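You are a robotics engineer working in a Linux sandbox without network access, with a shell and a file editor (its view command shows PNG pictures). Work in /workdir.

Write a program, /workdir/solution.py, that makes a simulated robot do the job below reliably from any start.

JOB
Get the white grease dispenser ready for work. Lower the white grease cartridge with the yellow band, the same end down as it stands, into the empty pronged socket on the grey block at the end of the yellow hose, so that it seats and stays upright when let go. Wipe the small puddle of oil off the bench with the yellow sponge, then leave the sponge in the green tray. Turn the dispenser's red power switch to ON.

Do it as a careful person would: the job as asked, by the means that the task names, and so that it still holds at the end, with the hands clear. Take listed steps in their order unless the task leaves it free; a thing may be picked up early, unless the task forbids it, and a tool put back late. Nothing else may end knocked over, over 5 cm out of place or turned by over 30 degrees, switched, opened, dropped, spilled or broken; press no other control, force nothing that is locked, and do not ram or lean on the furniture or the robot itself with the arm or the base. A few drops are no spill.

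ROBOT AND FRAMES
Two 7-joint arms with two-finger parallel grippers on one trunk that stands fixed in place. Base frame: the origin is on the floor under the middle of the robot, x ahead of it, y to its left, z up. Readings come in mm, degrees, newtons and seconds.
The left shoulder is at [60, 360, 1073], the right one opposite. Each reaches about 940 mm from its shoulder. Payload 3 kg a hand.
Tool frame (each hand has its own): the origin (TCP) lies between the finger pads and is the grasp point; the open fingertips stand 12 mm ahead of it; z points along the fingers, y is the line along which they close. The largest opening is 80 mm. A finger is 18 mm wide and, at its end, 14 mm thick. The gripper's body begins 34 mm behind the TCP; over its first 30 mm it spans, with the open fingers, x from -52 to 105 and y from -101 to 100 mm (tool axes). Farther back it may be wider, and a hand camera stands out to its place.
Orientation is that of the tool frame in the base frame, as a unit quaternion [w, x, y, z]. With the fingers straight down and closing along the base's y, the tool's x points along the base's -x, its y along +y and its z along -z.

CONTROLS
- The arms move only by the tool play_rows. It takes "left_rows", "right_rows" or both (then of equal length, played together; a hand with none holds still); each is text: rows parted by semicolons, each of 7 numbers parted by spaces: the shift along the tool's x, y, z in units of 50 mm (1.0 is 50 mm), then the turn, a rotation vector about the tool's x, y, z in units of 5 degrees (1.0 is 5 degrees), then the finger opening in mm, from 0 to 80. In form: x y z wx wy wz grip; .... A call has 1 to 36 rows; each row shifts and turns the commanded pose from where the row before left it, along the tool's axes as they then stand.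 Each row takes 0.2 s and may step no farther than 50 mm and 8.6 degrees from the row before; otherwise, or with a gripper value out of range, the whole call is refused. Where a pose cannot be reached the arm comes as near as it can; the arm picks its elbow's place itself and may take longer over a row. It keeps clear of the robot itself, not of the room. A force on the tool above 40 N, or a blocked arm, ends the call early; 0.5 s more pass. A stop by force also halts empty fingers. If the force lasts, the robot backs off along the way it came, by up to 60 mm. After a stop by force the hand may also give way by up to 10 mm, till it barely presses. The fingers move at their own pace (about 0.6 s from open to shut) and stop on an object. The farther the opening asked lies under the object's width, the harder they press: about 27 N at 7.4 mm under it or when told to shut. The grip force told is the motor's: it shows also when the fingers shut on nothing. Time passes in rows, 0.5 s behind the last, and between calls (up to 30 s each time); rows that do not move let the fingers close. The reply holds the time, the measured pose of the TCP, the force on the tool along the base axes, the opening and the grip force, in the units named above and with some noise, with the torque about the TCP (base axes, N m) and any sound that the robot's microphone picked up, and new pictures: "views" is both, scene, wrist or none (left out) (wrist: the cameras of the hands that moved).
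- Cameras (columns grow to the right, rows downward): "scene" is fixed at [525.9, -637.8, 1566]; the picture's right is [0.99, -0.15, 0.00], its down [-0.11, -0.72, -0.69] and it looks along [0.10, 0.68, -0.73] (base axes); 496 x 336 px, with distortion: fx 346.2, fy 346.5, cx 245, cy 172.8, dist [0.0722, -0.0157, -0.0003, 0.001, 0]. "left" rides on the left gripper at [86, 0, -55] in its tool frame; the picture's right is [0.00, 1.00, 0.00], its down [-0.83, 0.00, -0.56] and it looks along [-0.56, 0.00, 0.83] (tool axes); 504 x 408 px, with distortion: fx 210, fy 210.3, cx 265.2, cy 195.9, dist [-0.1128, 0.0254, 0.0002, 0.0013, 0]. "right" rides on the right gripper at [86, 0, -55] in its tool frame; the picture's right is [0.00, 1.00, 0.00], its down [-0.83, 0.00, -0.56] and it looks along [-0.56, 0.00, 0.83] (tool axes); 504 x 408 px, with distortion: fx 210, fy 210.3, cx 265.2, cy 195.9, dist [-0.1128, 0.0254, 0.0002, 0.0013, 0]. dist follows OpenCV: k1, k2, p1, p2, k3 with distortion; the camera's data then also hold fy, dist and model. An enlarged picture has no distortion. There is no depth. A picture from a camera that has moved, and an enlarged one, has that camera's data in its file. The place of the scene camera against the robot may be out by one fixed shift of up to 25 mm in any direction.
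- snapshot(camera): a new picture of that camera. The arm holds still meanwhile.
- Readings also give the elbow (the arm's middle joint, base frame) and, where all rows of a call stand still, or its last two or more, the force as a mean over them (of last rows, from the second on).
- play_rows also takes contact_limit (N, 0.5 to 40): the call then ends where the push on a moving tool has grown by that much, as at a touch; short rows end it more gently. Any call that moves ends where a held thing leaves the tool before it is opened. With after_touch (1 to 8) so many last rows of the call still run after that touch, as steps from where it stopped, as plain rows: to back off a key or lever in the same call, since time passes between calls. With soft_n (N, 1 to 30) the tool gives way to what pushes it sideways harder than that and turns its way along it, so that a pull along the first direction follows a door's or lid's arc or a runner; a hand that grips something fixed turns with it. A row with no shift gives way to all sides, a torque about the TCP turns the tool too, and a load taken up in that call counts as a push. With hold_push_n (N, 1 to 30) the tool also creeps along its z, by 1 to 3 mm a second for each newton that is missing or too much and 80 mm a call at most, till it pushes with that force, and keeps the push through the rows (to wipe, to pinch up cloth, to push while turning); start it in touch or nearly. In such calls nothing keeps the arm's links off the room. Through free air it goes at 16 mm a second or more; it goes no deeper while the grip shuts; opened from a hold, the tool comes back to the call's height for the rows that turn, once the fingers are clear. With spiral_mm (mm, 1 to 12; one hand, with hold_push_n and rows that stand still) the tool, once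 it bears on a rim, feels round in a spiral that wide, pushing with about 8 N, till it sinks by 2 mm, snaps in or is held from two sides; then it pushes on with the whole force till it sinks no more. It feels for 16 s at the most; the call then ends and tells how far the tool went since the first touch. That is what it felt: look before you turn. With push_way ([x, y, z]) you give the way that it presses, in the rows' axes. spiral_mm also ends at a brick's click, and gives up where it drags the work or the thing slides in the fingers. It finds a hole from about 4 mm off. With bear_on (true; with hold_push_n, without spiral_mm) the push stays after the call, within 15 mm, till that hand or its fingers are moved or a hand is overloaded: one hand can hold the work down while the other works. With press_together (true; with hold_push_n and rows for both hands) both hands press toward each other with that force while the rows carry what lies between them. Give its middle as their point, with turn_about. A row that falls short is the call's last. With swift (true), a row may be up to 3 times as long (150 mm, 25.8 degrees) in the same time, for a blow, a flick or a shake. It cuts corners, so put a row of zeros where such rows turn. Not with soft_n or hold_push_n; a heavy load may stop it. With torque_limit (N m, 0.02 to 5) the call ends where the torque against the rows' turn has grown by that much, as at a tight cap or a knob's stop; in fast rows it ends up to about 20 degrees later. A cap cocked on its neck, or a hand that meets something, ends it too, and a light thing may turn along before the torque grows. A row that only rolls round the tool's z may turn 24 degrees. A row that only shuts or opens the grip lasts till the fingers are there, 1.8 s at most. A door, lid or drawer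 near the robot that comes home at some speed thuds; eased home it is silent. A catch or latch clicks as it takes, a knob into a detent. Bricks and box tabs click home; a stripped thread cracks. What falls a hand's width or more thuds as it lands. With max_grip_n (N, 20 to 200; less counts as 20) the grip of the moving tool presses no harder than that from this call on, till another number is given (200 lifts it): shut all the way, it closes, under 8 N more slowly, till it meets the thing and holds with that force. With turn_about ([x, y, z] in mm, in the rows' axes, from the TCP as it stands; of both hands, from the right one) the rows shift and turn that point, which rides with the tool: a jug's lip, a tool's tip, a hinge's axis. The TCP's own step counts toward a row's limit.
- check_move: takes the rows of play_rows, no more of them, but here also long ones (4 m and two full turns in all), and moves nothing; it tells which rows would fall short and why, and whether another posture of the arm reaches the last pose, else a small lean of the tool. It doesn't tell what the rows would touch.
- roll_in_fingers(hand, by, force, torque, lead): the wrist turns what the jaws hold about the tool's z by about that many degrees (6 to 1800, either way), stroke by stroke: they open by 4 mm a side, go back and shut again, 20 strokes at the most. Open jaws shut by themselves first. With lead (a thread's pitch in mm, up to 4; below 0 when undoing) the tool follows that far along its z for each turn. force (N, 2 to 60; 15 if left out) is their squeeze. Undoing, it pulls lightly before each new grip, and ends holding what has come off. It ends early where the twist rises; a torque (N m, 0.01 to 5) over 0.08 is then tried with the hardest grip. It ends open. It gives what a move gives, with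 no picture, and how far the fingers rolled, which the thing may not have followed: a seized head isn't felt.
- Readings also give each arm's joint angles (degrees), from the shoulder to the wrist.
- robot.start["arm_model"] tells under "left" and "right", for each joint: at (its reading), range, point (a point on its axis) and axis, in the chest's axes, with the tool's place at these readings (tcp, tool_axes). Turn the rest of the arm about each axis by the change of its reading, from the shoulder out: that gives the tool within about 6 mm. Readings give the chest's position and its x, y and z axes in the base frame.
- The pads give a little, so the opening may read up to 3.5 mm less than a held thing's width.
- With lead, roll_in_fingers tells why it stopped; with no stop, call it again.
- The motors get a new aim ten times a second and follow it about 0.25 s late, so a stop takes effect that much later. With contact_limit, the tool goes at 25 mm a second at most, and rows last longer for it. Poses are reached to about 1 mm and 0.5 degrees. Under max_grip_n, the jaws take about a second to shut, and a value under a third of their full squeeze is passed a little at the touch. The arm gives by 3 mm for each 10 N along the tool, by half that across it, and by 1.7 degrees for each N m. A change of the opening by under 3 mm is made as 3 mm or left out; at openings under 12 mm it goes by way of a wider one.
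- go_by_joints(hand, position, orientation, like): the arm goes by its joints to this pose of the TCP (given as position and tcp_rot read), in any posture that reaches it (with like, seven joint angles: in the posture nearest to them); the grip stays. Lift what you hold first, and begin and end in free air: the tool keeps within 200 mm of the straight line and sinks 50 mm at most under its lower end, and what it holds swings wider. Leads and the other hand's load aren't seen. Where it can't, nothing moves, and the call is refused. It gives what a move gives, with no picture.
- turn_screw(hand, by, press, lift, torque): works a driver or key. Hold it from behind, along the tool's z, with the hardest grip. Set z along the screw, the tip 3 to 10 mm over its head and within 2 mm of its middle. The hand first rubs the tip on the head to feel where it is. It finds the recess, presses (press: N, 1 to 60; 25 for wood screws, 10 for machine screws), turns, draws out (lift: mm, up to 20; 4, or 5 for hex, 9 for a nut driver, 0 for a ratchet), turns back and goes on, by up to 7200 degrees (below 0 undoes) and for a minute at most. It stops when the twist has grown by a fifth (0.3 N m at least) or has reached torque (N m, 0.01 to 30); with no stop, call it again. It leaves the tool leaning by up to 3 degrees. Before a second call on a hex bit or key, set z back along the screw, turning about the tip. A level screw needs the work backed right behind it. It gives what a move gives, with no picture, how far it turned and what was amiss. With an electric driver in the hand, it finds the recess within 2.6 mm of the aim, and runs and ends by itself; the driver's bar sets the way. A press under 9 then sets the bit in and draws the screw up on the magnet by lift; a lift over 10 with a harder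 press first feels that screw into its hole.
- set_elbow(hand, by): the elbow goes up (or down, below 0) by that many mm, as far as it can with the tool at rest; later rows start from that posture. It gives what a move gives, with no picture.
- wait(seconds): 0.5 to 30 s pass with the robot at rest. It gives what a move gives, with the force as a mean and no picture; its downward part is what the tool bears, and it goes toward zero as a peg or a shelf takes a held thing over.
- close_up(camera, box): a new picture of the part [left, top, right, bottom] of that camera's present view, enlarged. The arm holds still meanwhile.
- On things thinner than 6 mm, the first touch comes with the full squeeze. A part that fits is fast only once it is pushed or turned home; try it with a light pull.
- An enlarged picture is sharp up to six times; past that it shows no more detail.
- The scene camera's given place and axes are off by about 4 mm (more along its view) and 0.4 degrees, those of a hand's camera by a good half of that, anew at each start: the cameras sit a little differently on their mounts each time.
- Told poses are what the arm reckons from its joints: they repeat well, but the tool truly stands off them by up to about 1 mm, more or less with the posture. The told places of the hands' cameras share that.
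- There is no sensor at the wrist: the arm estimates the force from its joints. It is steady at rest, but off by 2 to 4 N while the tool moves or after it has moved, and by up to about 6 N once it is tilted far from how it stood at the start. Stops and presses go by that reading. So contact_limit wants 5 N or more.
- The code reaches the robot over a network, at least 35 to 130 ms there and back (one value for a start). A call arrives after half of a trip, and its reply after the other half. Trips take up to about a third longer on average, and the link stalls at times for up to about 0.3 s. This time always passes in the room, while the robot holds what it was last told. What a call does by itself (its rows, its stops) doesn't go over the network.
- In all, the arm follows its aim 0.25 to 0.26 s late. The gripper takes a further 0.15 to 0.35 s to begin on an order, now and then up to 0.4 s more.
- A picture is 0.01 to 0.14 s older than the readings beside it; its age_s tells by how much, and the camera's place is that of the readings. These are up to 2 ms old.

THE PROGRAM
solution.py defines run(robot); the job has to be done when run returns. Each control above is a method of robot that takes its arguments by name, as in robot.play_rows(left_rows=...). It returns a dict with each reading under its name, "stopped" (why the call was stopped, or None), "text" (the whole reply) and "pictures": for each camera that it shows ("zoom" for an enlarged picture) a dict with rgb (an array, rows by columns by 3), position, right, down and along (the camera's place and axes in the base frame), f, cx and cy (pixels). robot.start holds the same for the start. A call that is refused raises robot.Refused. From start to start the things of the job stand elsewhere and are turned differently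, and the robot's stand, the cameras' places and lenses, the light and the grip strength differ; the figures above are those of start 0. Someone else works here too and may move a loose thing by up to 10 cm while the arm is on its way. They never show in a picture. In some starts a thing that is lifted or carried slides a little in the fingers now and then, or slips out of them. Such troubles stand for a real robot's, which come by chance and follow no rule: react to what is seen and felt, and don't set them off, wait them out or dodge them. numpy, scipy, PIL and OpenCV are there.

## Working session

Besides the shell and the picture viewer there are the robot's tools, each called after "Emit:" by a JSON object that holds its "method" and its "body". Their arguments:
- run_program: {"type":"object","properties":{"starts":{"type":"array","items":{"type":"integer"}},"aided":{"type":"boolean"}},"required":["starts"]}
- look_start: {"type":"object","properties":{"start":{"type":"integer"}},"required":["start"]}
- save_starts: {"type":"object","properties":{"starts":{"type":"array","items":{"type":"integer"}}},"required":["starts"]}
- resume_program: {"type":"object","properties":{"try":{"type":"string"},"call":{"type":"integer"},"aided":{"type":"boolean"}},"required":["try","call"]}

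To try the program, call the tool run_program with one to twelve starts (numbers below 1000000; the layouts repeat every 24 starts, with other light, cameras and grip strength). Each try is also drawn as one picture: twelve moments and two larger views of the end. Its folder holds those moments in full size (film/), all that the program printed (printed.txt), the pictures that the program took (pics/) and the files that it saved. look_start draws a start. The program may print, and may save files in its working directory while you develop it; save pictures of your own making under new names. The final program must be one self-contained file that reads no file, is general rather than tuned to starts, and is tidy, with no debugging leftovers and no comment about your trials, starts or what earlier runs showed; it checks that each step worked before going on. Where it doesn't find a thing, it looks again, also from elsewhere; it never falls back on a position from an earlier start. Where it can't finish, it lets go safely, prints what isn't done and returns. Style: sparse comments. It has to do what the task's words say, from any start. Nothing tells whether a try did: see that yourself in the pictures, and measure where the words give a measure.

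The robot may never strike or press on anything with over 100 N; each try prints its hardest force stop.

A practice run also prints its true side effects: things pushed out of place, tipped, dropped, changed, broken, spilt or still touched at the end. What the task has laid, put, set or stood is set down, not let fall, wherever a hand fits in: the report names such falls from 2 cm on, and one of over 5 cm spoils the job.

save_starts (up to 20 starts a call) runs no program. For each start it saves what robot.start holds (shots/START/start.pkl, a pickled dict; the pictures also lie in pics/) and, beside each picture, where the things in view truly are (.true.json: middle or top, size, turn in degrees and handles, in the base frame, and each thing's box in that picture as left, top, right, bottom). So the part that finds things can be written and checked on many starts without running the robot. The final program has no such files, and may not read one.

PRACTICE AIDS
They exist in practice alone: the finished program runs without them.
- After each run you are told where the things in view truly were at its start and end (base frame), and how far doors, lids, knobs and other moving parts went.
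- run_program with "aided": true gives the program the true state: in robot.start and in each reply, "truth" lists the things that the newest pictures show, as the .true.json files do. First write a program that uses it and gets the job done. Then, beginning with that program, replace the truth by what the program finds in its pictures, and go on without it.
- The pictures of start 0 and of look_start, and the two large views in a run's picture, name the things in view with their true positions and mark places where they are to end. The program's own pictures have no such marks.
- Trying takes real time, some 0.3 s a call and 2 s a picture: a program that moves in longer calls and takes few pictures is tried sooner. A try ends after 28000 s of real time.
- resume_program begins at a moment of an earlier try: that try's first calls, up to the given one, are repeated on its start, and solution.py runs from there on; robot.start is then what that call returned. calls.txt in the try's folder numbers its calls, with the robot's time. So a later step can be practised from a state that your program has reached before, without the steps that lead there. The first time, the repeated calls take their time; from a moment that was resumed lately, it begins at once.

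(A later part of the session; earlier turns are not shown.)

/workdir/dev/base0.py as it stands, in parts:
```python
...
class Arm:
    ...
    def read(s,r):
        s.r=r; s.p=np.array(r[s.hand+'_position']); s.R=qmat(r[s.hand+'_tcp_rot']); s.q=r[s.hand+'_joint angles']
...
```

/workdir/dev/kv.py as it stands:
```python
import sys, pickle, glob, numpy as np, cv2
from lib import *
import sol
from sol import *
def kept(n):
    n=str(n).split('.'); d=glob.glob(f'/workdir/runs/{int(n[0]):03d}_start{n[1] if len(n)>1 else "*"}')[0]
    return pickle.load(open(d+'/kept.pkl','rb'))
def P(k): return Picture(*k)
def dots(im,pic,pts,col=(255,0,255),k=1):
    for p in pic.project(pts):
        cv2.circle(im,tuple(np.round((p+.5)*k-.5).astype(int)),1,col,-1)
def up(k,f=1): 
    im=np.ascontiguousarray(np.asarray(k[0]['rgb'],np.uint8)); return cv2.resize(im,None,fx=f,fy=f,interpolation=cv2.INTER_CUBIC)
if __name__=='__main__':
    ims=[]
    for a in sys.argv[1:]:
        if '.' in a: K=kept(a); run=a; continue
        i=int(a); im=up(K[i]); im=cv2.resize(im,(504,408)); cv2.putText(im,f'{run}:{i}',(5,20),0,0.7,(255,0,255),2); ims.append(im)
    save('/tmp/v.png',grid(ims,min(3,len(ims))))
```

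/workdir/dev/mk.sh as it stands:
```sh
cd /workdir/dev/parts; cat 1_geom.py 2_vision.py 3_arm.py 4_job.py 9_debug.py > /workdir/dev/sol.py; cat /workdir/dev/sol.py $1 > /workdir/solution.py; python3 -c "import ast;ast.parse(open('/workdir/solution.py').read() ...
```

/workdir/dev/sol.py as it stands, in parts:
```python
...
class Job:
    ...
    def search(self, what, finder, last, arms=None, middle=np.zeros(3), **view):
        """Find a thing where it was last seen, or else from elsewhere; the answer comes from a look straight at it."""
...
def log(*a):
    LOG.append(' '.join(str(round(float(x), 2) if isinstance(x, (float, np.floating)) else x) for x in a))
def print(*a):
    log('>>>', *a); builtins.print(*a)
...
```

Emit:
{"method": "run_program", "body": {"starts": [155,156,157,158,159,160,161,162,163,164]}}

```text
start 155: the program ran to its end; ended at 196 s after 112 calls; force stops 0; side effects: none; picture: runs/021_start155/film.png
truly, at the start (base frame, mm): grease cartridge middle [738.0, 247.0, 882.0], turned 42.0 degrees; cartridge socket top [890.0, 65.0, 860.0], turned -90.0 degrees; sponge middle [670.0, 180.0, 835.0]; parts tray middle [685.0, -228.0, 845.0], turned -105.0 degrees; grease dispenser power switch middle [795.0, -256.0, 905.0], turned to 0.0 degrees (shut 0.0, open 90.0); grease dispenser dose button middle [801.0, -344.0, 905.0], slid to -0.0 (shut 0.0, open 2.0); grease dispenser grease nozzle middle [890.0, -80.0, 1025.0], slid to -0.0 (shut 0.0, open 77.0); coil bench right drawer middle [709.0, -220.0, 721.0], slid to 0.0 (shut 0.0, open 336.0)
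truly, at the end (base frame, mm): grease cartridge middle [888.0, 66.0, 922.0], turned 7.0 degrees; cartridge socket top [890.0, 65.0, 860.0], turned -90.0 degrees; sponge middle [687.0, -228.0, 840.0]; parts tray middle [685.0, -228.0, 845.0], turned -105.0 degrees; grease dispenser power switch middle [795.0, -256.0, 905.0], turned to 0.0 degrees (shut 0.0, open 90.0)
truly, parts that move: grease dispenser power switch turns from 0 (shut) to 90 (open) degrees: 0 at the start, 0 to 0 on the way, 0 at the end; grease dispenser dose button slides from 0 (shut) to 2 (open) mm: -0 at the start, -0 to -0 on the way, -0 at the end; grease dispenser grease nozzle slides from 0 (shut) to 77 (open) mm: -0 at the start, -0 to -0 on the way, -0 at the end; coil bench right drawer slides from 0 (shut) to 336 (open) mm: 0 at the start, 0 to 0 on the way, 0 at the end; solder pot power switch turns from 0 (shut) to 90 (open) degrees: 0 at the start, 0 to 0 on the way, 0 at the end
TEST DROP cartridge [ -68.   83. 1019.]
seat_cartridge: the cartridge slipped out of the fingers
TEST DROP sponge [-182.  -32.  959.]
wipe_oil: the sponge slipped out of the fingers
[True, True, True, True]

start 156: the program ran to its end; ended at 237 s after 129 calls; force stops 0; side effects: none; picture: runs/021_start156/film.png
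truly, at the start (base frame, mm): grease cartridge middle [732.0, 168.0, 882.0], turned -89.0 degrees; cartridge socket top [890.0, 65.0, 860.0], turned -90.0 degrees; sponge middle [670.0, 180.0, 835.0]; parts tray middle [689.0, -321.0, 845.0], turned -9.0 degrees; grease dispenser power switch middle [795.0, -256.0, 905.0], turned to 0.0 degrees (shut 0.0, open 90.0); grease dispenser dose button middle [801.0, -344.0, 905.0], slid to -0.0 (shut 0.0, open 2.0); solder pot power switch middle [795.0, 470.0, 905.0], turned to 0.0 degrees (shut 0.0, open 90.0); grease dispenser grease nozzle middle [890.0, -80.0, 1025.0], slid to -0.0 (shut 0.0, open 77.0); coil bench right drawer middle [709.0, -220.0, 721.0], slid to 0.0 (shut 0.0, open 336.0)
truly, at the end (base frame, mm): grease cartridge middle [886.0, 66.0, 923.0], turned 52.0 degrees; cartridge socket top [890.0, 65.0, 860.0], turned -90.0 degrees; sponge middle [689.0, -321.0, 840.0]; parts tray middle [689.0, -321.0, 845.0], turned -9.0 degrees; grease dispenser power switch middle [795.0, -256.0, 905.0], turned to 0.0 degrees (shut 0.0, open 90.0)
truly, parts that move: grease dispenser power switch turns from 0 (shut) to 90 (open) degrees: 0 at the start, 0 to 0 on the way, 0 at the end; grease dispenser dose button slides from 0 (shut) to 2 (open) mm: -0 at the start, -0 to -0 on the way, -0 at the end; solder pot power switch turns from 0 (shut) to 90 (open) degrees: 0 at the start, 0 to 0 on the way, 0 at the end; grease dispenser grease nozzle slides from 0 (shut) to 77 (open) mm: -0 at the start, -0 to -0 on the way, -0 at the end; coil bench right drawer slides from 0 (shut) to 336 (open) mm: 0 at the start, 0 to 0 on the way, 0 at the end; staking press left button slides from 0 (shut) to 2 (open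) mm: -0 at the start, -0 to -0 on the way, -0 at the end
TEST DROP cartridge [ -17.   13. 1019.]
seat_cartridge: the cartridge slipped out of the fingers
TEST DROP sponge [-167.  -25.  974.]
wipe_oil: the sponge slipped out of the fingers
[True, True, True, True]

start 157: the program ran to its end; ended at 283 s after 158 calls; force stops 0; side effects: none; picture: runs/021_start157/film.png
truly, at the start (base frame, mm): grease cartridge middle [780.0, 181.0, 882.0], turned -157.0 degrees; cartridge socket top [840.0, 15.0, 860.0], turned -90.0 degrees; sponge middle [620.0, 130.0, 835.0]; parts tray middle [596.0, -271.0, 845.0], turned -174.0 degrees; grease dispenser power switch middle [745.0, -306.0, 905.0], turned to 0.0 degrees (shut 0.0, open 90.0); crimped cable lead middle [620.0, 668.0, 827.0], turned -90.0 degrees; grease dispenser grease nozzle middle [840.0, -130.0, 1025.0], slid to -0.0 (shut 0.0, open 77.0); grease dispenser dose button middle [751.0, -394.0, 905.0], slid to -0.0 (shut 0.0, open 2.0); solder pot power switch middle [745.0, 420.0, 905.0], turned to 0.0 degrees (shut 0.0, open 90.0); coil bench right drawer middle [659.0, -270.0, 721.0], slid to 0.0 (shut 0.0, open 336.0)
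truly, at the end (base frame, mm): grease cartridge middle [840.0, 16.0, 922.0], turned -76.0 degrees; cartridge socket top [840.0, 15.0, 860.0], turned -90.0 degrees; sponge middle [596.0, -272.0, 840.0]; parts tray middle [596.0, -271.0, 845.0], turned -174.0 degrees; grease dispenser power switch middle [745.0, -306.0, 905.0], turned to 0.0 degrees (shut 0.0, open 90.0); solder pot power switch middle [745.0, 420.0, 905.0], turned to 0.0 degrees (shut 0.0, open 90.0); grease dispenser dose button middle [751.0, -394.0, 905.0], slid to -0.0 (shut 0.0, open 2.0)
truly, parts that move: grease dispenser power switch turns from 0 (shut) to 90 (open) degrees: 0 at the start, 0 to 0 on the way, 0 at the end; grease dispenser grease nozzle slides from 0 (shut) to 77 (open) mm: -0 at the start, -0 to -0 on the way, -0 at the end; grease dispenser dose button slides from 0 (shut) to 2 (open) mm: -0 at the start, -0 to -0 on the way, -0 at the end; solder pot power switch turns from 0 (shut) to 90 (open) degrees: 0 at the start, 0 to 0 on the way, 0 at the end; coil bench right drawer slides from 0 (shut) to 336 (open) mm: 0 at the start, 0 to 0 on the way, 0 at the end
TEST DROP cartridge [ -32.   85. 1020.]
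seat_cartridge: the cartridge slipped out of the fingers
seat_cartridge: the cartridge slipped out of the fingers
TEST DROP sponge [-225.   54.  909.]
wipe_oil: the sponge slipped out of the fingers
[True, True, True, True]

start 158: the program ran to its end; ended at 253 s after 146 calls; force stops 0; side effects: none; picture: runs/021_start158/film.png
truly, at the start (base frame, mm): grease cartridge middle [375.0, 785.0, 882.0], turned -49.0 degrees; cartridge socket top [583.0, 605.0, 860.0], turned -45.0 degrees; sponge middle [347.0, 530.0, 835.0]; parts tray middle [624.0, 255.0, 845.0], turned 87.0 degrees; grease dispenser power switch middle [743.0, 310.0, 905.0], turned to 0.0 degrees (shut 0.0, open 90.0); grease dispenser grease nozzle middle [686.0, 502.0, 1025.0], slid to -0.0 (shut 0.0, open 77.0); grease dispenser dose button middle [809.0, 252.0, 905.0], slid to -0.0 (shut 0.0, open 2.0)
truly, at the end (base frame, mm): grease cartridge middle [587.0, 611.0, 922.0], turned -160.0 degrees; cartridge socket top [583.0, 605.0, 860.0], turned -45.0 degrees; sponge middle [623.0, 256.0, 840.0]; parts tray middle [624.0, 255.0, 845.0], turned 87.0 degrees; grease dispenser power switch middle [743.0, 310.0, 905.0], turned to 0.0 degrees (shut 0.0, open 90.0); grease dispenser grease nozzle middle [686.0, 502.0, 1025.0], slid to -0.0 (shut 0.0, open 77.0)
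truly, parts that move: grease dispenser power switch turns from 0 (shut) to 90 (open) degrees: 0 at the start, 0 to 0 on the way, 0 at the end; grease dispenser grease nozzle slides from 0 (shut) to 77 (open) mm: -0 at the start, -0 to -0 on the way, -0 at the end; grease dispenser dose button slides from 0 (shut) to 2 (open) mm: -0 at the start, -0 to -0 on the way, -0 at the end; solder pot power switch turns from 0 (shut) to 90 (open) degrees: 0 at the start, 0 to 0 on the way, 0 at the end; coil bench right drawer slides from 0 (shut) to 336 (open) mm: 0 at the start, 0 to 0 on the way, 0 at the end; staking press left button slides from 0 (shut) to 2 (open) mm: -0 at the start, -0 to -0 on the way, -0 at the end
TEST DROP cartridge [ -14.  190. 1070.]
seat_cartridge: the cartridge slipped out of the fingers
seat_cartridge: the cartridge is nowhere to be seen
TEST DROP sponge [-228.   35.  906.]
wipe_oil: the sponge slipped out of the fingers
[True, True, True, True]

start 159: the program ran to its end; ended at 145 s after 78 calls; force stops 0; side effects: none; picture: runs/021_start159/film.png
truly, at the start (base frame, mm): grease cartridge middle [737.0, 282.0, 882.0], turned -106.0 degrees; cartridge socket top [890.0, 65.0, 860.0], turned -90.0 degrees; sponge middle [670.0, 180.0, 835.0]; parts tray middle [634.0, -157.0, 845.0], turned 90.0 degrees; grease dispenser power switch middle [795.0, -256.0, 905.0], turned to 0.0 degrees (shut 0.0, open 90.0); grease dispenser grease nozzle middle [890.0, -80.0, 1025.0], slid to -0.0 (shut 0.0, open 77.0); grease dispenser dose button middle [801.0, -344.0, 905.0], slid to -0.0 (shut 0.0, open 2.0); solder pot power switch middle [795.0, 470.0, 905.0], turned to 0.0 degrees (shut 0.0, open 90.0)
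truly, at the end (base frame, mm): grease cartridge middle [782.0, 358.0, 838.0], turned 52.0 degrees; cartridge socket top [890.0, 65.0, 860.0], turned -90.0 degrees; sponge middle [619.0, -131.0, 840.0]; parts tray middle [634.0, -157.0, 845.0], turned 90.0 degrees; grease dispenser power switch middle [795.0, -256.0, 905.0], turned to 0.0 degrees (shut 0.0, open 90.0)
truly, parts that move: grease dispenser power switch turns from 0 (shut) to 90 (open) degrees: 0 at the start, 0 to 0 on the way, 0 at the end; grease dispenser grease nozzle slides from 0 (shut) to 77 (open) mm: -0 at the start, -0 to -0 on the way, -0 at the end; grease dispenser dose button slides from 0 (shut) to 2 (open) mm: -0 at the start, -0 to -0 on the way, -0 at the end; solder pot power switch turns from 0 (shut) to 90 (open) degrees: 0 at the start, 0 to 0 on the way, 0 at the end; coil bench right drawer slides from 0 (shut) to 336 (open) mm: 0 at the start, 0 to 0 on the way, 0 at the end
TEST DROP cartridge [ -85.  121. 1020.]
seat_cartridge: the cartridge slipped out of the fingers
seat_cartridge: no grasp reaches the cartridge
seat_cartridge: no grasp reaches the cartridge
seat_cartridge: no grasp reaches the cartridge
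seat_cartridge: no grasp reaches the cartridge
TEST DROP sponge [-250. -202.  922.]
stow_sponge: the sponge slipped out of the fingers
[False, True, True, True]

start 160: the program ran to its end; ended at 312 s after 167 calls; force stops 0; side effects: none; picture: runs/021_start160/film.png
truly, at the start (base frame, mm): grease cartridge middle [913.0, 270.0, 882.0], turned -5.0 degrees; cartridge socket top [940.0, 115.0, 860.0], turned -90.0 degrees; sponge middle [720.0, 230.0, 835.0]; parts tray middle [753.0, -268.0, 845.0], turned -81.0 degrees; grease dispenser power switch middle [845.0, -206.0, 905.0], turned to 0.0 degrees (shut 0.0, open 90.0); crimped cable lead middle [720.0, 767.0, 827.0], turned -90.0 degrees; grease dispenser dose button middle [851.0, -294.0, 905.0], slid to -0.0 (shut 0.0, open 2.0); grease dispenser grease nozzle middle [940.0, -30.0, 1025.0], slid to -0.0 (shut 0.0, open 77.0)
truly, at the end (base frame, mm): grease cartridge middle [943.0, 113.0, 922.0], turned 48.0 degrees; cartridge socket top [940.0, 115.0, 860.0], turned -90.0 degrees; sponge middle [752.0, -272.0, 840.0]; parts tray middle [753.0, -268.0, 845.0], turned -81.0 degrees; grease dispenser power switch middle [845.0, -206.0, 905.0], turned to 0.0 degrees (shut 0.0, open 90.0)
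truly, parts that move: grease dispenser power switch turns from 0 (shut) to 90 (open) degrees: 0 at the start, 0 to 0 on the way, 0 at the end; grease dispenser dose button slides from 0 (shut) to 2 (open) mm: -0 at the start, -0 to -0 on the way, -0 at the end; grease dispenser grease nozzle slides from 0 (shut) to 77 (open) mm: -0 at the start, -0 to -0 on the way, -0 at the end; solder pot power switch turns from 0 (shut) to 90 (open) degrees: 0 at the start, 0 to 0 on the way, 0 at the end; coil bench right drawer slides from 0 (shut) to 336 (open) mm: 0 at the start, 0 to 0 on the way, 0 at the end; staking press left button slides from 0 (shut) to 2 (open) mm: -0 at the start, -0 to -0 on the way, -0 at the end
TEST DROP cartridge [ -15.   80. 1020.]
seat_cartridge: the cartridge slipped out of the fingers
seat_cartridge: the cartridge slipped out of the fingers
TEST DROP sponge [-242.  -58.  884.]
stow_sponge: the sponge slipped out of the fingers
[True, True, True, True]

start 161: the program ran to its end; ended at 184 s after 106 calls; force stops 0; side effects: none; picture: runs/021_start161/film.png
truly, at the start (base frame, mm): grease cartridge middle [716.0, 277.0, 882.0], turned 25.0 degrees; cartridge socket top [890.0, 65.0, 860.0], turned -90.0 degrees; sponge middle [670.0, 180.0, 835.0]; parts tray middle [681.0, -204.0, 845.0], turned 35.0 degrees; grease dispenser power switch middle [795.0, -256.0, 905.0], turned to 0.0 degrees (shut 0.0, open 90.0); grease dispenser dose button middle [801.0, -344.0, 905.0], slid to -0.0 (shut 0.0, open 2.0); grease dispenser grease nozzle middle [890.0, -80.0, 1025.0], slid to -0.0 (shut 0.0, open 77.0); coil bench right drawer middle [709.0, -220.0, 721.0], slid to 0.0 (shut 0.0, open 336.0)
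truly, at the end (base frame, mm): grease cartridge middle [891.0, 65.0, 922.0], turned 0.0 degrees; cartridge socket top [890.0, 65.0, 860.0], turned -90.0 degrees; sponge middle [682.0, -200.0, 840.0]; parts tray middle [681.0, -204.0, 845.0], turned 35.0 degrees; grease dispenser power switch middle [795.0, -256.0, 905.0], turned to 0.0 degrees (shut 0.0, open 90.0)
truly, parts that move: grease dispenser power switch turns from 0 (shut) to 90 (open) degrees: 0 at the start, 0 to 0 on the way, 0 at the end; grease dispenser dose button slides from 0 (shut) to 2 (open) mm: -0 at the start, -0 to -0 on the way, -0 at the end; grease dispenser grease nozzle slides from 0 (shut) to 77 (open) mm: -0 at the start, -0 to -0 on the way, -0 at the end; coil bench right drawer slides from 0 (shut) to 336 (open) mm: 0 at the start, 0 to 0 on the way, 0 at the end; solder pot power switch turns from 0 (shut) to 90 (open) degrees: 0 at the start, 0 to 0 on the way, 0 at the end
TEST DROP cartridge [-107.  131. 1020.]
seat_cartridge: the cartridge slipped out of the fingers
TEST DROP sponge [-215.   37.  935.]
stow_sponge: the sponge slipped out of the fingers
[True, True, True, True]

start 162: the program ran to its end; ended at 199 s after 121 calls; force stops 0; side effects: none; picture: runs/021_start162/film.png
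truly, at the start (base frame, mm): grease cartridge middle [758.0, 367.0, 882.0], turned -122.0 degrees; cartridge socket top [890.0, 115.0, 860.0], turned -90.0 degrees; sponge middle [670.0, 230.0, 835.0]; parts tray middle [666.0, -154.0, 845.0], turned 119.0 degrees; grease dispenser power switch middle [795.0, -206.0, 905.0], turned to 0.0 degrees (shut 0.0, open 90.0); grease dispenser dose button middle [801.0, -294.0, 905.0], slid to -0.0 (shut 0.0, open 2.0); grease dispenser grease nozzle middle [890.0, -30.0, 1025.0], slid to -0.0 (shut 0.0, open 77.0); solder pot power switch middle [795.0, 520.0, 905.0], turned to 0.0 degrees (shut 0.0, open 90.0); coil bench right drawer middle [709.0, -170.0, 721.0], slid to 0.0 (shut 0.0, open 336.0)
truly, at the end (base frame, mm): grease cartridge middle [888.0, 117.0, 922.0], turned -163.0 degrees; cartridge socket top [890.0, 115.0, 860.0], turned -90.0 degrees; sponge middle [706.0, 3.0, 835.0]; parts tray middle [666.0, -154.0, 845.0], turned 119.0 degrees; grease dispenser power switch middle [795.0, -206.0, 905.0], turned to 0.0 degrees (shut 0.0, open 90.0)
truly, parts that move: grease dispenser power switch turns from 0 (shut) to 90 (open) degrees: 0 at the start, 0 to 0 on the way, 0 at the end; grease dispenser dose button slides from 0 (shut) to 2 (open) mm: -0 at the start, -0 to -0 on the way, -0 at the end; grease dispenser grease nozzle slides from 0 (shut) to 77 (open) mm: -0 at the start, -0 to -0 on the way, -0 at the end; solder pot power switch turns from 0 (shut) to 90 (open) degrees: 0 at the start, 0 to 0 on the way, 0 at the end; coil bench right drawer slides from 0 (shut) to 336 (open) mm: 0 at the start, 0 to 0 on the way, 0 at the end
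TEST DROP cartridge [ -31.   58. 1020.]
seat_cartridge: the cartridge slipped out of the fingers
TEST DROP sponge [-185. -135.  956.]
stow_sponge: the sponge slipped out of the fingers
stow_sponge: no grasp reaches the sponge
stow_sponge: no grasp reaches the sponge
stow_sponge: no grasp reaches the sponge
stow_sponge: no grasp reaches the sponge
[True, True, False, True]

start 163: the program ran to its end; ended at 628 s after 356 calls; force stops 0; side effects: flux sponge on the floor; picture: runs/021_start163/film.png
truly, at the start (base frame, mm): grease cartridge middle [718.0, 289.0, 882.0], turned 75.0 degrees; cartridge socket top [890.0, 15.0, 860.0], turned -90.0 degrees; sponge middle [670.0, 130.0, 835.0]; parts tray middle [652.0, -272.0, 845.0], turned -64.0 degrees; grease dispenser power switch middle [795.0, -306.0, 905.0], turned to 0.0 degrees (shut 0.0, open 90.0); grease dispenser dose button middle [801.0, -394.0, 905.0], slid to -0.0 (shut 0.0, open 2.0); solder pot power switch middle [795.0, 420.0, 905.0], turned to 0.0 degrees (shut 0.0, open 90.0)
truly, at the end (base frame, mm): grease cartridge middle [888.0, 17.0, 922.0], turned 131.0 degrees; cartridge socket top [890.0, 15.0, 860.0], turned -90.0 degrees; sponge middle [185.0, -453.0, 15.0]; parts tray middle [652.0, -272.0, 845.0], turned -64.0 degrees; grease dispenser power switch middle [795.0, -306.0, 905.0], turned to 0.0 degrees (shut 0.0, open 90.0)
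truly, parts that move: grease dispenser power switch turns from 0 (shut) to 90 (open) degrees: 0 at the start, 0 to 0 on the way, 0 at the end; grease dispenser dose button slides from 0 (shut) to 2 (open) mm: -0 at the start, -0 to -0 on the way, -0 at the end; solder pot power switch turns from 0 (shut) to 90 (open) degrees: 0 at the start, 0 to 0 on the way, 0 at the end; grease dispenser grease nozzle slides from 0 (shut) to 77 (open) mm: -0 at the start, -0 to -0 on the way, -0 at the end; coil bench right drawer slides from 0 (shut) to 336 (open) mm: 0 at the start, 0 to 0 on the way, 0 at the end; staking press left button slides from 0 (shut) to 2 (open) mm: -0 at the start, -0 to -0 on the way, -0 at the end
TEST DROP cartridge [ -90.  147. 1022.]
seat_cartridge: the cartridge slipped out of the fingers
seat_cartridge: the cartridge has moved
seat_cartridge: the cartridge has moved
TEST DROP sponge [-239.  -47.  886.]
wipe_oil: the sponge slipped out of the fingers
wipe_oil: the sponge does not lie flat on the bench
wipe_oil: the sponge does not lie flat on the bench
wipe_oil: the sponge does not lie flat on the bench
wipe_oil: the sponge does not lie flat on the bench
stow_sponge: the sponge is nowhere to be seen
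stow_sponge: the sponge is nowhere to be seen
stow_sponge: the sponge is nowhere to be seen
stow_sponge: the sponge is nowhere to be seen
stow_sponge: the sponge is nowhere to be seen
[True, False, False, True]

start 164: the program ran to its end; ended at 211 s after 117 calls; force stops 0; side effects: none; picture: runs/021_start164/film.png
truly, at the start (base frame, mm): grease cartridge middle [776.0, 401.0, 882.0], turned 106.0 degrees; cartridge socket top [890.0, 115.0, 860.0], turned -90.0 degrees; sponge middle [670.0, 230.0, 835.0]; parts tray middle [695.0, -246.0, 845.0], turned 118.0 degrees; grease dispenser power switch middle [795.0, -206.0, 905.0], turned to 0.0 degrees (shut 0.0, open 90.0); grease dispenser dose button middle [801.0, -294.0, 905.0], slid to -0.0 (shut 0.0, open 2.0); solder pot power switch middle [795.0, 520.0, 905.0], turned to 0.0 degrees (shut 0.0, open 90.0); coil bench right drawer middle [709.0, -170.0, 721.0], slid to 0.0 (shut 0.0, open 336.0); grease dispenser grease nozzle middle [890.0, -30.0, 1025.0], slid to -0.0 (shut 0.0, open 77.0)
truly, at the end (base frame, mm): grease cartridge middle [892.0, 116.0, 922.0], turned 63.0 degrees; cartridge socket top [890.0, 115.0, 860.0], turned -90.0 degrees; sponge middle [694.0, -247.0, 840.0]; parts tray middle [695.0, -246.0, 845.0], turned 118.0 degrees; grease dispenser power switch middle [795.0, -206.0, 905.0], turned to 0.0 degrees (shut 0.0, open 90.0)
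truly, parts that move: grease dispenser power switch turns from 0 (shut) to 90 (open) degrees: 0 at the start, 0 to 0 on the way, 0 at the end; grease dispenser dose button slides from 0 (shut) to 2 (open) mm: -0 at the start, -0 to -0 on the way, -0 at the end; solder pot power switch turns from 0 (shut) to 90 (open) degrees: 0 at the start, 0 to 0 on the way, 0 at the end; coil bench right drawer slides from 0 (shut) to 336 (open) mm: 0 at the start, 0 to 0 on the way, 0 at the end; grease dispenser grease nozzle slides from 0 (shut) to 77 (open) mm: -0 at the start, -0 to -0 on the way, -0 at the end; staking press left button slides from 0 (shut) to 2 (open) mm: -0 at the start, -0 to -0 on the way, -0 at the end
TEST DROP cartridge [ -51.  134. 1020.]
seat_cartridge: the cartridge slipped out of the fingers
TEST DROP sponge [-242.    0.  884.]
stow_sponge: the sponge slipped out of the fingers
[True, True, True, True]
```

```bash
cd /workdir/dev; sh mk.sh; L=../runs/021_start163/log.txt; n=$(grep -n 'TEST DROP sponge' $L | cut -d: -f1); sed -n "$((n-8)),$((n+100))p" $L | grep -v '^   at' | sed -E 's/ err \[[^]]*\]//; s/ +/ /g' | cut -c1-170
```

```text
left play 4 {'contact_limit': 12} at [668.9 133.9 841.7] w 75.9 F [-1.0, 1.9, 0.6] t 198.8 
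left fingers 0 14.0
left play 5 {} at [668.8 134.4 911.2] w 13.9 F [0.3, 0.6, -0.6] t 202.5 
left play 8 {} at [653.7 -28.9 902.4] w 13.9 F [0.3, 1.8, 0.4] t 205.0 
left play 17 {'contact_limit': 5} at [654. -29.8 845. ] w 14.0 F [0.6, 1.5, 1.4] t 208.9 stopped in row 17 (left hand): touch asked; the 
left play 3 {'contact_limit': 5} at [653.5 -29.5 842.9] w 14.0 F [1.3, 0.3, 3.4] t 210.2 stopped in row 3 (left hand): touch asked; the c 
left play 19 {'hold_push_n': 6} at [661.4 -29.4 840.6] w 14.0 F [4.9, 6.9, 5.9] t 214.5 
left play 22 {'hold_push_n': 6} at [652.3 -29.7 841. ] w 14.0 F [4.5, 5.4, 5.5] t 219.5 
>>> TEST DROP sponge [-239. -47. 886.]
left play 5 {} at [650. -32.3 885.9] w 0.0 F [-0.3, 1.2, 0.8] t 222.9 
>>> wipe_oil: the sponge slipped out of the fingers
left fingers 76.0 76.0
left play 5 {'contact_limit': 10} at [650.2 -31.9 935.8] w 76.0 F [-1.2, 1.0, 0.0] t 228.2 
left play 16 {} at [ 402.6 409.7 1163.7] w 76.0 F [-0.4, 2.2, -0.2] t 232.7 
left play 1 {} at [ 398.6 410.5 1162.7] w 76.0 F [1.1, 0.8, 0.6] t 234.2 
right play 8 {} at [ 609.7 -280. 1051.2] w 80.0 F [0.3, 1.3, -0.5] t 237.2 
 pic 34
found tray [ 653.1 -272.74 820. ] [-237.52 -287.88 820. ] 115.42 [0. 0. 1.]
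right play 8 {} at [ 398.8 -409.7 1163.3] w 80.0 F [-0.7, 1.6, -1.1] t 239.6 
left play 11 {} at [ 627.7 150.1 1065.4] w 76.0 F [-0.4, 1.4, 0.9] t 243.1 
 pic 35
left play 11 {} at [ 401.3 409. 1164. ] w 76.0 F [-0.4, 0.5, 0.4] t 246.8 
right play 13 {} at [ 610.3 -50.9 1065.6] w 80.0 F [-0.9, 0.7, -1.8] t 250.1 
 pic 36
found sponge [649.36 -32.55 835. ] [-239.76 -47.67 835. ] 134.29 [0. 0. 1.]
right fingers 76.0 76.0
right play 12 {} at [649.5 -33. 932.4] w 76.0 F [0.0, 1.9, 0.2] t 255.9 
 pic 37
closing in [646.77 -30.95 835. ] [-2.59 1.59 0. ] 0.31
right play 4 {'contact_limit': 12} at [647.4 -30.9 887.1] w 76.0 F [-0.1, 1.5, 0.0] t 258.3 
 pic 38
closing in [646.7 -30.79 835. ] [-0.08 0.16 0. ] 0.1
right play 4 {'contact_limit': 12} at [646.3 -30.5 842. ] w 76.0 F [-0.3, 1.6, -0.3] t 260.8 
right fingers 0 13.9
right play 5 {} at [646.4 -30.5 911.6] w 13.4 F [-0.2, 1.2, -1.2] t 264.7 
right play 1 {} at [653.5 -28.8 901.9] w 13.4 F [-0.7, 0.5, -0.3] t 265.9 
right play 17 {'contact_limit': 5} at [653. -28.1 856.9] w 5.7 F [-1.2, 1.7, 2.9] t 269.2 stopped in row 14 (right hand): touch asked; the 
right play 6 {'contact_limit': 5} at [653.5 -28.5 855.8] w 5.5 F [-1.4, 1.8, 2.9] t 270.4 stopped in row 4 (right hand): touch asked; the 
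>>> wipe_oil: the sponge does not lie flat on the bench
right play 3 {} at [649.2 -45.2 909.7] w 4.2 F [-0.7, 1.4, -1.2] t 272.3 
right play 19 {'contact_limit': 5} at [648.8 -45.1 857.3] w 4.0 F [-0.9, 1.1, 1.3] t 276.0 stopped in row 16 (right hand): touch asked; the 
right play 6 {'contact_limit': 5} at [649.6 -44.9 855.9] w 3.9 F [-0.8, 1.8, 3.2] t 277.2 stopped in row 3 (right hand): touch asked; the 
right fingers 76.0 76.4
right play 10 {} at [648.9 -45.8 929.1] w 76.4 F [0.4, 0.8, -0.5] t 282.1 
right play 1 {} at [650. -44.5 932.5] w 76.4 F [-0.8, 1.7, -0.9] t 282.9 
right play 5 {'contact_limit': 10} at [650.4 -44.2 982.3] w 76.4 F [-0.3, 0.8, -1.3] t 285.4 
right play 11 {} at [ 610.8 -279.4 1050.5] w 76.4 F [0.1, 1.9, -0.1] t 288.2 
 pic 39
found tray [ 652.98 -272.85 820. ] [-237.64 -287.99 820. ] 115.18 [0. 0. 1.]
right play 7 {} at [ 613. -65.1 1079.3] w 76.4 F [-0.7, 0.6, -0.7] t 290.3 
 pic 40
found sponge [644.79 -37.1 835. ] [-244.36 -52.2 835. ] 117.46 [0. 0. 1.]
right fingers 76.0 76.4
right play 14 {} at [643.6 -35.9 931.8] w 76.4 F [-0.8, 0.7, 1.1] t 295.2 
 pic 41
closing in [643.37 -34.48 835. ] [-1.43 2.62 0. ] 0.73
right play 4 {'contact_limit': 12} at [643.7 -35.7 887. ] w 76.4 F [-0.9, 1.4, 1.0] t 297.7 
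 pic 42
closing in [643.39 -34.12 835. ] [0.03 0.36 0. ] 0.08
right play 4 {'contact_limit': 12} at [642.6 -34. 842.1] w 76.4 F [-1.4, 0.7, -0.5] t 300.2 
right fingers 0 13.5
right play 5 {} at [643.6 -33.1 912. ] w 9.2 F [-1.4, 1.7, -1.8] t 306.1 
right play 1 {} at [643.7 -33.8 915.5] w 7.5 F [-2.2, 1.6, -0.5] t 306.8 
right play 4 {} at [653.3 -29.7 902. ] w 7.5 F [-1.7, 0.5, -0.2] t 308.5 
right play 17 {'contact_limit': 5} at [653.4 -29. 857. ] w 7.5 F [-1.3, 2.5, 1.9] t 311.9 stopped in row 14 (right hand): touch asked; the 
right play 6 {'contact_limit': 5} at [654. -28.9 856.1] w 7.5 F [-1.4, 1.8, 3.3] t 313.1 stopped in row 3 (right hand): touch asked; the 
>>> wipe_oil: the sponge does not lie flat on the bench
right play 3 {} at [648.9 -45. 909.8] w 7.5 F [-0.8, 1.4, -0.3] t 314.7 
right play 19 {'contact_limit': 5} at [650.1 -44. 856.5] w 7.5 F [-1.1, 2.0, 3.9] t 318.5 stopped in row 16 (right hand): touch asked; the 
right play 6 {'contact_limit': 5} at [650.2 -43.8 855.2] w 7.5 F [-2.4, 1.9, 5.6] t 319.8 stopped in row 4 (right hand): touch asked; the 
right fingers 76.0 76.0
right play 10 {} at [649.3 -45.2 927.6] w 76.0 F [-0.6, 1.4, -0.1] t 325.0 
right play 1 {} at [649.5 -43.3 930.8] w 76.0 F [-1.5, 1.0, -1.1] t 325.7 
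right play 6 {'contact_limit': 10} at [649.6 -43.4 981.3] w 76.0 F [-1.7, 1.7, -0.9] t 328.2 
right play 11 {} at [ 610.2 -280.2 1049.7] w 76.0 F [-1.7, 1.1, 0.4] t 331.2 
 pic 43
found tray [ 653. -273.05 820. ] [-237.62 -288.19 820. ] 115.45 [0. 0. 1.]
right play 7 {} at [ 612.8 -63.4 1075.6] w 76.0 F [-1.0, 0.5, -0.5] t 333.3 
 pic 44
right play 12 {} at [ 398.4 -409.6 1162.5] w 76.0 F [-1.2, 3.2, 0.4] t 336.4 
left play 13 {} at [ 572.1 35. 1066. ] w 76.0 F [-1.0, 1.7, 0.4] t 339.6 
 pic 45
found sponge [607.27 16.69 835. ] [-281.55 1.83 835. ] 21.13 [0. 0. 1.]
left play 13 {} at [ 400.9 411.9 1160.8] w 76.0 F [0.1, 1.3, 1.0] t 343.6 
left play 1 {} at [ 400.3 409.8 1163.3] w 76.0 F [-0.5, 1.2, 0.4] t 344.3 
right fingers 76.0 76.0
right play 16 {} at [606.7 17.8 932.7] w 76.0 F [-1.1, 1.7, 1.1] t 348.9 
 pic 46
closing in [608.32 13.76 835. ] [ 1.05 -2.93 0. ] 0.67
right play 4 {'contact_limit': 12} at [608. 13. 886.8] w 76.0 F [-1.0, 1.8, 0.0] t 351.4 
 pic 47
closing in [608.32 14.05 835. ] [-0. 0.29 0. ] 0.07
right play 4 {'contact_limit': 12} at [608.5 13.9 842.6] w 76.0 F [-0.8, 1.9, 0.2] t 353.9 
right fingers 0 13.7
right play 5 {} at [608.8 14.1 912.1] w 13.1 F [-0.2, 1.8, -0.7] t 358.7 
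right play 5 {} at [648.2 62.6 902. ] w 7.7 F [-1.3, 1.5, -1.5] t 360.6 
right play 17 {'contact_limit': 5} at [648.8 62.9 857.3] w 7.7 F [-0.5, 1.1, 2.0] t 363.9 stopped in row 14 (right hand): touch asked; the 
right play 6 {'contact_limit': 5} at [649.3 63.3 855.6] w 7.7 F [-2.2, 0.1, 3.3] t 365.1 stopped in row 3 (right hand): touch asked; the 
>>> wipe_oil: the sponge does not lie flat on the bench
right play 4 {} at [648.1 14.5 910.1] w 7.5 F [-0.9, 0.9, -1.9] t 366.7 
right play 19 {'contact_limit': 5} at [649.5 15.6 857.3] w 7.7 F [-1.3, 0.1, 2.1] t 370.3 stopped in row 16 (right hand): touch asked; the 
right play 6 {'contact_limit': 5} at [649.7 16.1 855.8] w 7.7 F [-2.6, 0.9, 3.2] t 371.6 stopped in row 4 (right hand): touch asked; the 
right fingers 76.0 75.5
right play 10 {} at [649.8 15.6 928.9] w 75.5 F [-1.1, 1.9, -1.1] t 377.5 
right play 5 {'contact_limit': 10} at [649.3 15.5 978.5] w 75.5 F [-0.9, 1.5, -0.8] t 380.1 
```

```bash
cd /workdir/dev; L=../runs/021_start163/log.txt; n=$(grep -n 'TEST DROP sponge' $L | cut -d: -f1); sed -n "$((n+101)),$((n+135))p" $L | grep -v '^   at' | sed -E 's/ err \[[^]]*\]//; s/ +/ /g' | cut -c1-150; cat > sw.py <<'E'
import glob,re,sys
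for d in sorted(glob.glob('/workdir/runs/0*_start*')):
    run=int(d.split('/')[-1][:3])
    if run<11: continue
    try: L=open(d+'/log.txt').read().split('\n')
    except: continue
    holds=[]; cur=None
    for l in L:
        m=re.match(r'(\w+) fingers (\S+) (\S+)',l)
        if m:
            cur=None
            if m.group(2)=='0' and 3<float(m.group(3))<22: cur=[m.group(1)[0],float(m.group(3))]; holds.append(cur)
        m=re.search(r' play .* w (\S+) F',l)
        if m and cur: cur.append(float(m.group(1)))
    if holds: print(run,d.split('start')[1],' '.join(f'{h[0]}{h[1]:.0f}'+(f'>{min(w for w in h[1:] if w>1):.0f}' if min(w for w in h[1:] if w>1)<h[1]-1.2 else '')+('X' if h[-1]<1 else '') for h in holds),end=' | ')
E
python3 sw.py; python3 kv.py 21.163 38 39 40 42 43 44 45 47 48
```

```text
right play 9 {} at [ 611.8 -279.9 1051.1] w 75.5 F [-0.2, 2.0, 1.0] t 382.5 
 pic 48
found tray [ 652.9 -273.45 820. ] [-237.73 -288.59 820. ] 115.32 [0. 0. 1.]
right play 8 {} at [ 400.5 -409.5 1164.2] w 75.5 F [-1.1, 1.0, -0.6] t 384.8 
left play 13 {} at [ 610.6 36.3 1077.7] w 76.0 F [-1.1, 1.5, 0.0] t 387.9 
 pic 49
found sponge [646.69 16.78 835. ] [-242.13 1.67 835. ] 30.36 [0. 0. 1.]
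left play 13 {} at [ 400. 410.8 1161.2] w 76.0 F [-0.2, 1.2, 0.5] t 392.1 
right fingers 76.0 75.5
right play 16 {} at [649.2 16.2 932.4] w 75.5 F [-1.0, 1.2, -1.1] t 396.6 
right play 1 {} at [645.5 16.1 931.7] w 75.5 F [-1.0, 1.1, 0.0] t 397.3 
 pic 50
closing in [648.3 14.25 835. ] [ 1.62 -2.53 0. ] 0.23
right play 4 {'contact_limit': 12} at [649.1 14.7 887.3] w 75.5 F [-0.9, 1.8, 0.1] t 399.8 
 pic 51
closing in [648.63 14.25 835. ] [ 0.32 -0. 0. ] 0.21
right play 4 {'contact_limit': 12} at [648.7 13.5 842.2] w 75.5 F [-0.8, 1.5, -0.2] t 402.3 
right fingers 0 13.8
right play 5 {} at [648.4 14. 911.8] w 13.3 F [-1.9, 0.9, -0.3] t 406.6 
right play 3 {} at [648.9 62.9 902.1] w 13.0 F [-1.3, 0.4, -1.6] t 408.1 
right play 17 {'contact_limit': 5} at [648.8 62.5 857.5] w 7.5 F [-0.8, 0.9, 2.9] t 411.4 stopped in row 14 (right hand): touch asked; the 
right play 6 {'contact_limit': 5} at [649.2 63. 855.3] w 7.5 F [-1.3, 1.1, 3.7] t 412.7 stopped in row 4 (right hand): touch asked; the 
>>> wipe_oil: the sponge does not lie flat on the bench
right play 4 {} at [648.7 14.9 910.3] w 7.4 F [-0.9, 2.2, -0.4] t 414.4 
right play 19 {'contact_limit': 5} at [648.5 14.7 857.6] w 7.3 F [-1.0, 0.2, 2.2] t 418.1 stopped in row 16 (right hand): touch asked; the 
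right play 6 {'contact_limit': 5} at [649.3 15.1 856.3] w 7.3 F [-1.4, 0.6, 3.7] t 419.3 stopped in row 3 (right hand): touch asked; the 
right fingers 76.0 75.8
right play 10 {} at [648.9 14.8 928.8] w 75.8 F [-0.7, 1.5, -1.7] t 424.4 
right play 1 {} at [649.7 16. 932.3] w 75.8 F [-0.9, 1.4, -0.9] t 425.2 
right play 6 {'contact_limit': 10} at [649.9 15.6 982.4] w 75.8 F [-1.7, 0.8, -0.1] t 427.7 
right play 9 {} at [ 611.1 -280.8 1050.1] w 75.8 F [-0.6, 1.6, -1.0] t 430.1 
 pic 52
found tray [ 652.75 -273.12 820. ] [-237.87 -288.26 820. ] 114.85 [0. 0. 1.]
right play 8 {} at [ 399.5 -408.5 1162.7] w 75.8 F [0.7, 1.4, -0.1] t 432.4 
11 14 l21 | 11 16 l15 r16 | 11 19 r16 | 11 21 l19 | 12 16 l15 | 13 16 l17>15 | 14 100 l15 r15 | 14 101 l20 r19 | 14 102 r16 | 14 103 l14 | 14 104 l21 | 14 105 l20 r20 | 14 106 l19 r18 | 14 107 l19 r19 | 14 108 l20 r21 | 14 109 r17 | 14 110 l14 | 14 111 l14 | 15 112 l19 r18 | 15 113 l20>19 r20 | 15 114 l13>7 l14 | 15 115 r20 | 15 116 l15 r15 | 15 117 l17 | 19 143 r18 | 19 144 l14 r15 | 19 145 l16 | 19 146 l16 r15 | 19 147 r16 | 19 148 l15 r14 | 19 149 l15 r15 | 19 150 r16 | 19 151 l15 | 19 152 l19 | 19 153 l14 r14 | 19 154 l20 r20 | 20 145 l15 | 21 155 l14X r15 | 21 156 l14X r14>8 | 21 157 r15X r15 | 21 158 l14X l15 | 21 159 l15X | 21 160 l18 r19X r19 | 21 161 l16X r15 | 21 162 l17X | 21 163 l14X r14>4 r14>8 r14>8 r14>7 | 21 164 l16 r17X r16 | 
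```

View /tmp/v.png

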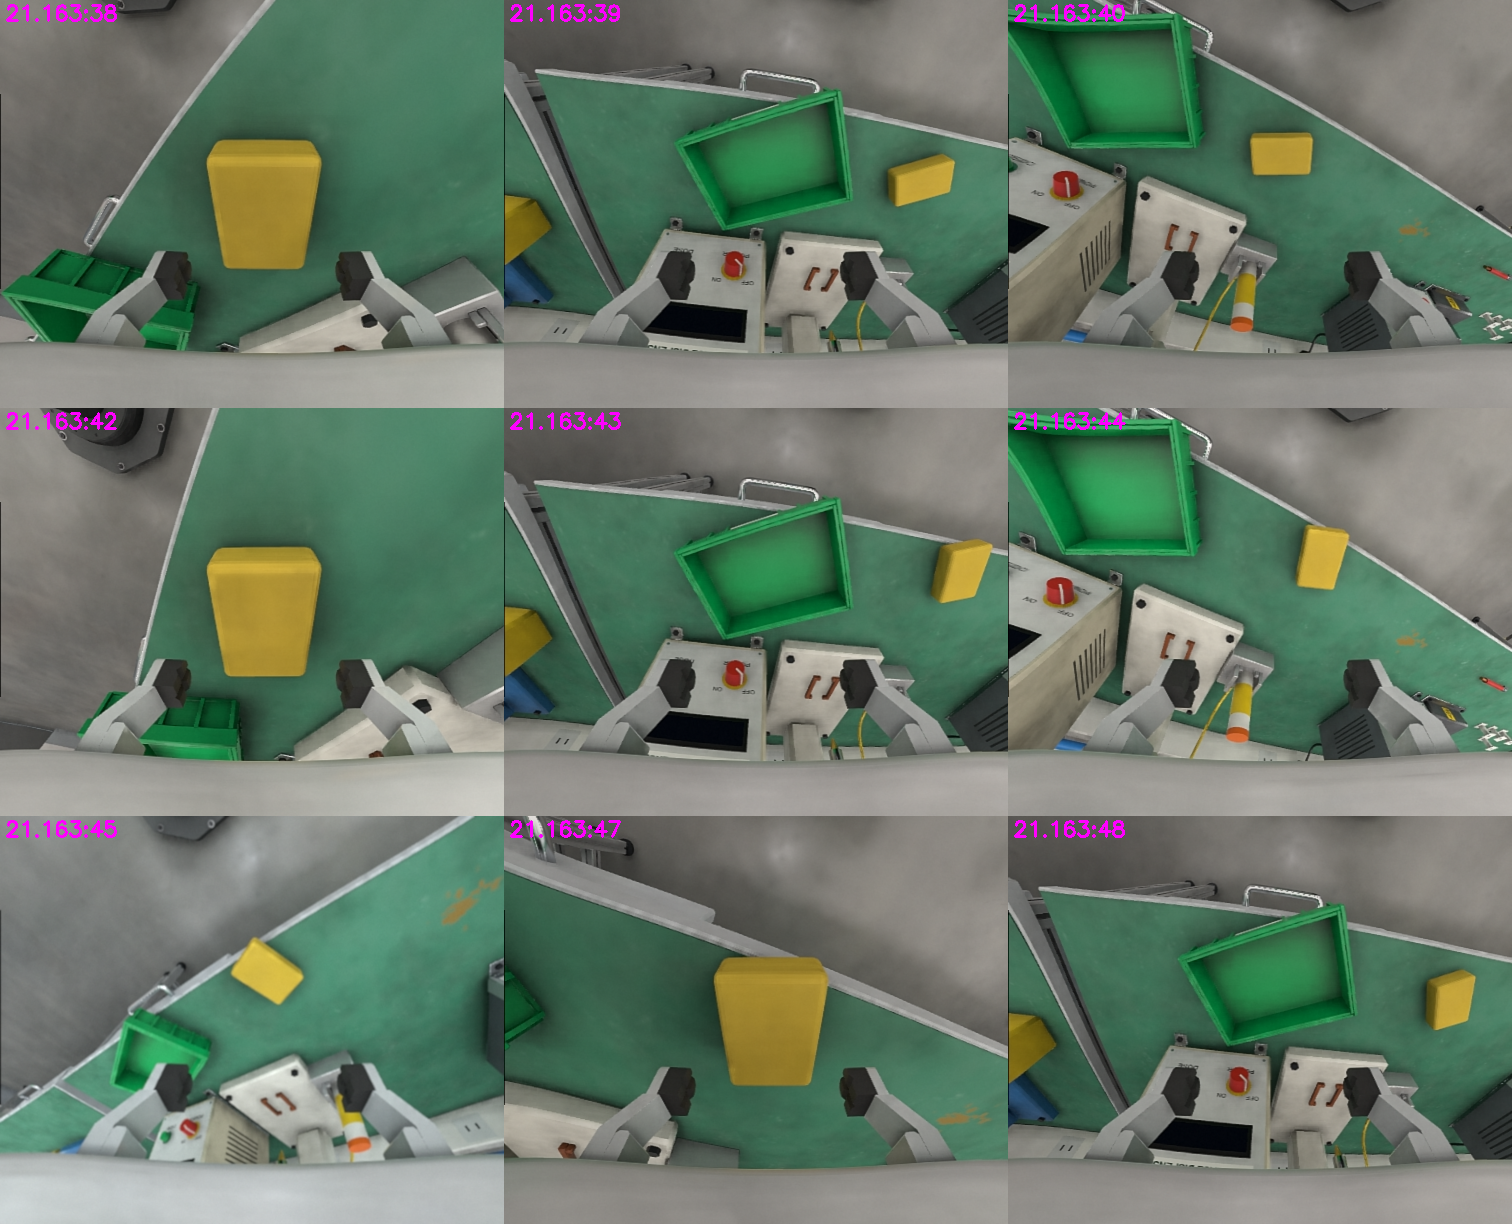

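```bash
cd /workdir/dev; for d in 015_start114 021_start156 021_start163; do echo == $d; grep -E 'in hand|foot|fingers 0|has moved|closing in' ../runs/$d/log.txt | sed -E 's/ +/ /g; s/grip.*\]//' | cut -c1-90 | tr '\n' '|' | cut -c1-1800; echo; done; echo; grep -h 'in hand' ../runs/0{11,14,15,16,17,18,19,21}_*/log.txt | sed -E 's/in hand \[([^]]*)\].*/\1/' | awk '{d=sqrt($1*$1+$3*$3); if (d>4) n++; t++; if (d>4) printf "%.0f ", d} END {print "\n" n, t}'
```

```text
== 015_start114
closing in [757.08 368.06 819.48] [ 21.7 -36.6 -0.53] 1.0|>>> seat_cartridge: the cartridge has moved|closing in [757.03 366.39 819.68] [ 0.25 -0.68 -0.33] 1.0|closing in [757.11 366.49 820.19] [ 0.12 -0.68 0.19] 0.98|left fingers 0 35.4|in hand [ 0.31 1.1 -1.08]  0.94|in hand [ 0.16 -0. 0.45]  0.9|in hand [-0.27 0.48 -0.27]  0.9|foot [ 0.06 0.18 -1.11]|closing in [670.06 230.96 835. ] [-52.58 -63.26 0. ] 1.54|>>> wipe_oil: the sponge has moved|closing in [670.9 232.95 835. ] [2.92 2. 0. ] 0.2|closing in [670.98 233.21 835. ] [3.01 2.26 0. ] 0.08|left fingers 0 13.3|closing in [677.3 238.59 835. ] [0.51 1.34 0. ] 0.3|closing in [677.3 238.62 835. ] [0.5 1.37 0. ] 0.12|left fingers 0 13.7|right fingers 0 30.4|right fingers 0 30.4|right fingers 0 30.0|

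== 021_start156
closing in [730.64 166.79 816.49] [ 4.77 -0.65 -3.52] 0.96|closing in [730.6 167.14 817.2 ] [-0.35 0.42 0.72] 0.93|left fingers 0 35.9|in hand [ 0.46 -0.95 -1.04]  0.88|closing in [807.56 103.38 836.14] [ 2.51 -0.31 -1.97] 1.0|closing in [806.96 103.7 835.32] [-0.58 0.29 -2.62] 1.0|left fingers 0 34.7|foot [ 0.45 -0.4 0.56]|closing in [755.48 148.38 836.26] [ 4.94 -2.69 -1.48] 0.98|closing in [755.28 149.46 836.36] [-0.47 1.14 -1.43] 1.0|left fingers 0 35.2|in hand [-0.83 -2.1 2.06]  0.87|in hand [-0.5 0.63 1.57]  0.67|in hand [-0.77 -0.31 -0.14]  0.67|foot [-0.56 -0.99 -1.28]|closing in [668.78 182.37 835. ] [2.5 2.81 0. ] 0.18|closing in [668.83 182.29 835. ] [ 0.05 -0.08 0. ] 0.44|left fingers 0 14.5|closing in [687.73 37.4 835. ] [0.71 0.54 0. ] 0.51|closing in [687.79 37.08 835. ] [ 0.06 -0.32 0. ] 0.29|right fingers 0 14.1|

== 021_start163
closing in [719.53 288.2 818. ] [ 3.63 -0.81 -2.02] 0.96|closing in [719.76 287.99 817.51] [ 1. -0.56 -0.47] 0.93|left fingers 0 35.9|in hand [-0.02 0.02 0.09]  0.71|closing in [766.06 174.04 838.25] [0. 0. 0.] 0.0|>>> seat_cartridge: the cartridge has moved|closing in [765.76 174.35 838.25] [0. 0. 0.] 0.0|>>> seat_cartridge: the cartridge has moved|closing in [770.79 175.11 835.5 ] [ 4.07 1.28 -3.12] 0.76|closing in [771.56 176.3 836.01] [ 0.75 1.18 -2.74] 0.94|left fingers 0 34.7|foot [-0.09 -0.1 -0.1 ]|closing in [753.18 115.88 833.43] [ 4.68 2.8 -2.85] 0.98|closing in [752.8 114.6 833.28] [-0.41 -1.2 -4.15] 0.99|left fingers 0 34.8|foot [-0.17 -0.96 2.24]|closing in [768.76 162.6 817.75] [ 2.66 -0.7 -2.28] 0.92|closing in [768.71 162.44 817.28] [ 1.35 -0.18 -0.45] 0.88|left fingers 0 35.9|in hand [-0.47 -0.3 0.41]  0.71|in hand [0.3 0.1 0.23]  0.67|in hand [ 0.47 -0.05 -0.25]  0.67|foot [ 0.47 0.89 -1.33]|closing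 in [668.86 133.98 835. ] [1.24 1.92 0. ] 0.82|closing in [669.23 133.92 835. ] [ 0.37 -0.06 0. ] 0.12|left fingers 0 14.0|closing in [646.77 -30.95 835. ] [-2.59 1.59 0. ] 0.31|closing in [646.7 -30.79 835. ] [-0.08 0.16 0. ] 0.1|right fingers 0 13.9|closing in [643.37 -34.48 835. ] [-1.43 2.62 0. ] 0.73|closing in [643.39 -34.12 835. ] [0.03 0.36 0. ] 0.08|right fingers 0 13.5|closing in [608.32 13.76 835. ] [ 1.05 -2.93 0. ] 0.67|closing in [608.32 14.05 835. ] [-0. 0.29 0. ] 0.07|right fingers 0 13.7|closing in [648.3 14.25 835. ] [ 1.62 -2.53 0. ] 0.23|closing in [648.63 14.25 835. ] [ 0.32 -0. 0. ] 0.21|right fingers 0 13.8|


28 4 17 4 9 11 5 5 4 4 10 5 70 68 27 8 5 5 8 8 6 6 12 12 23 21 6 6 6 4 30 25 7 
33 332
```

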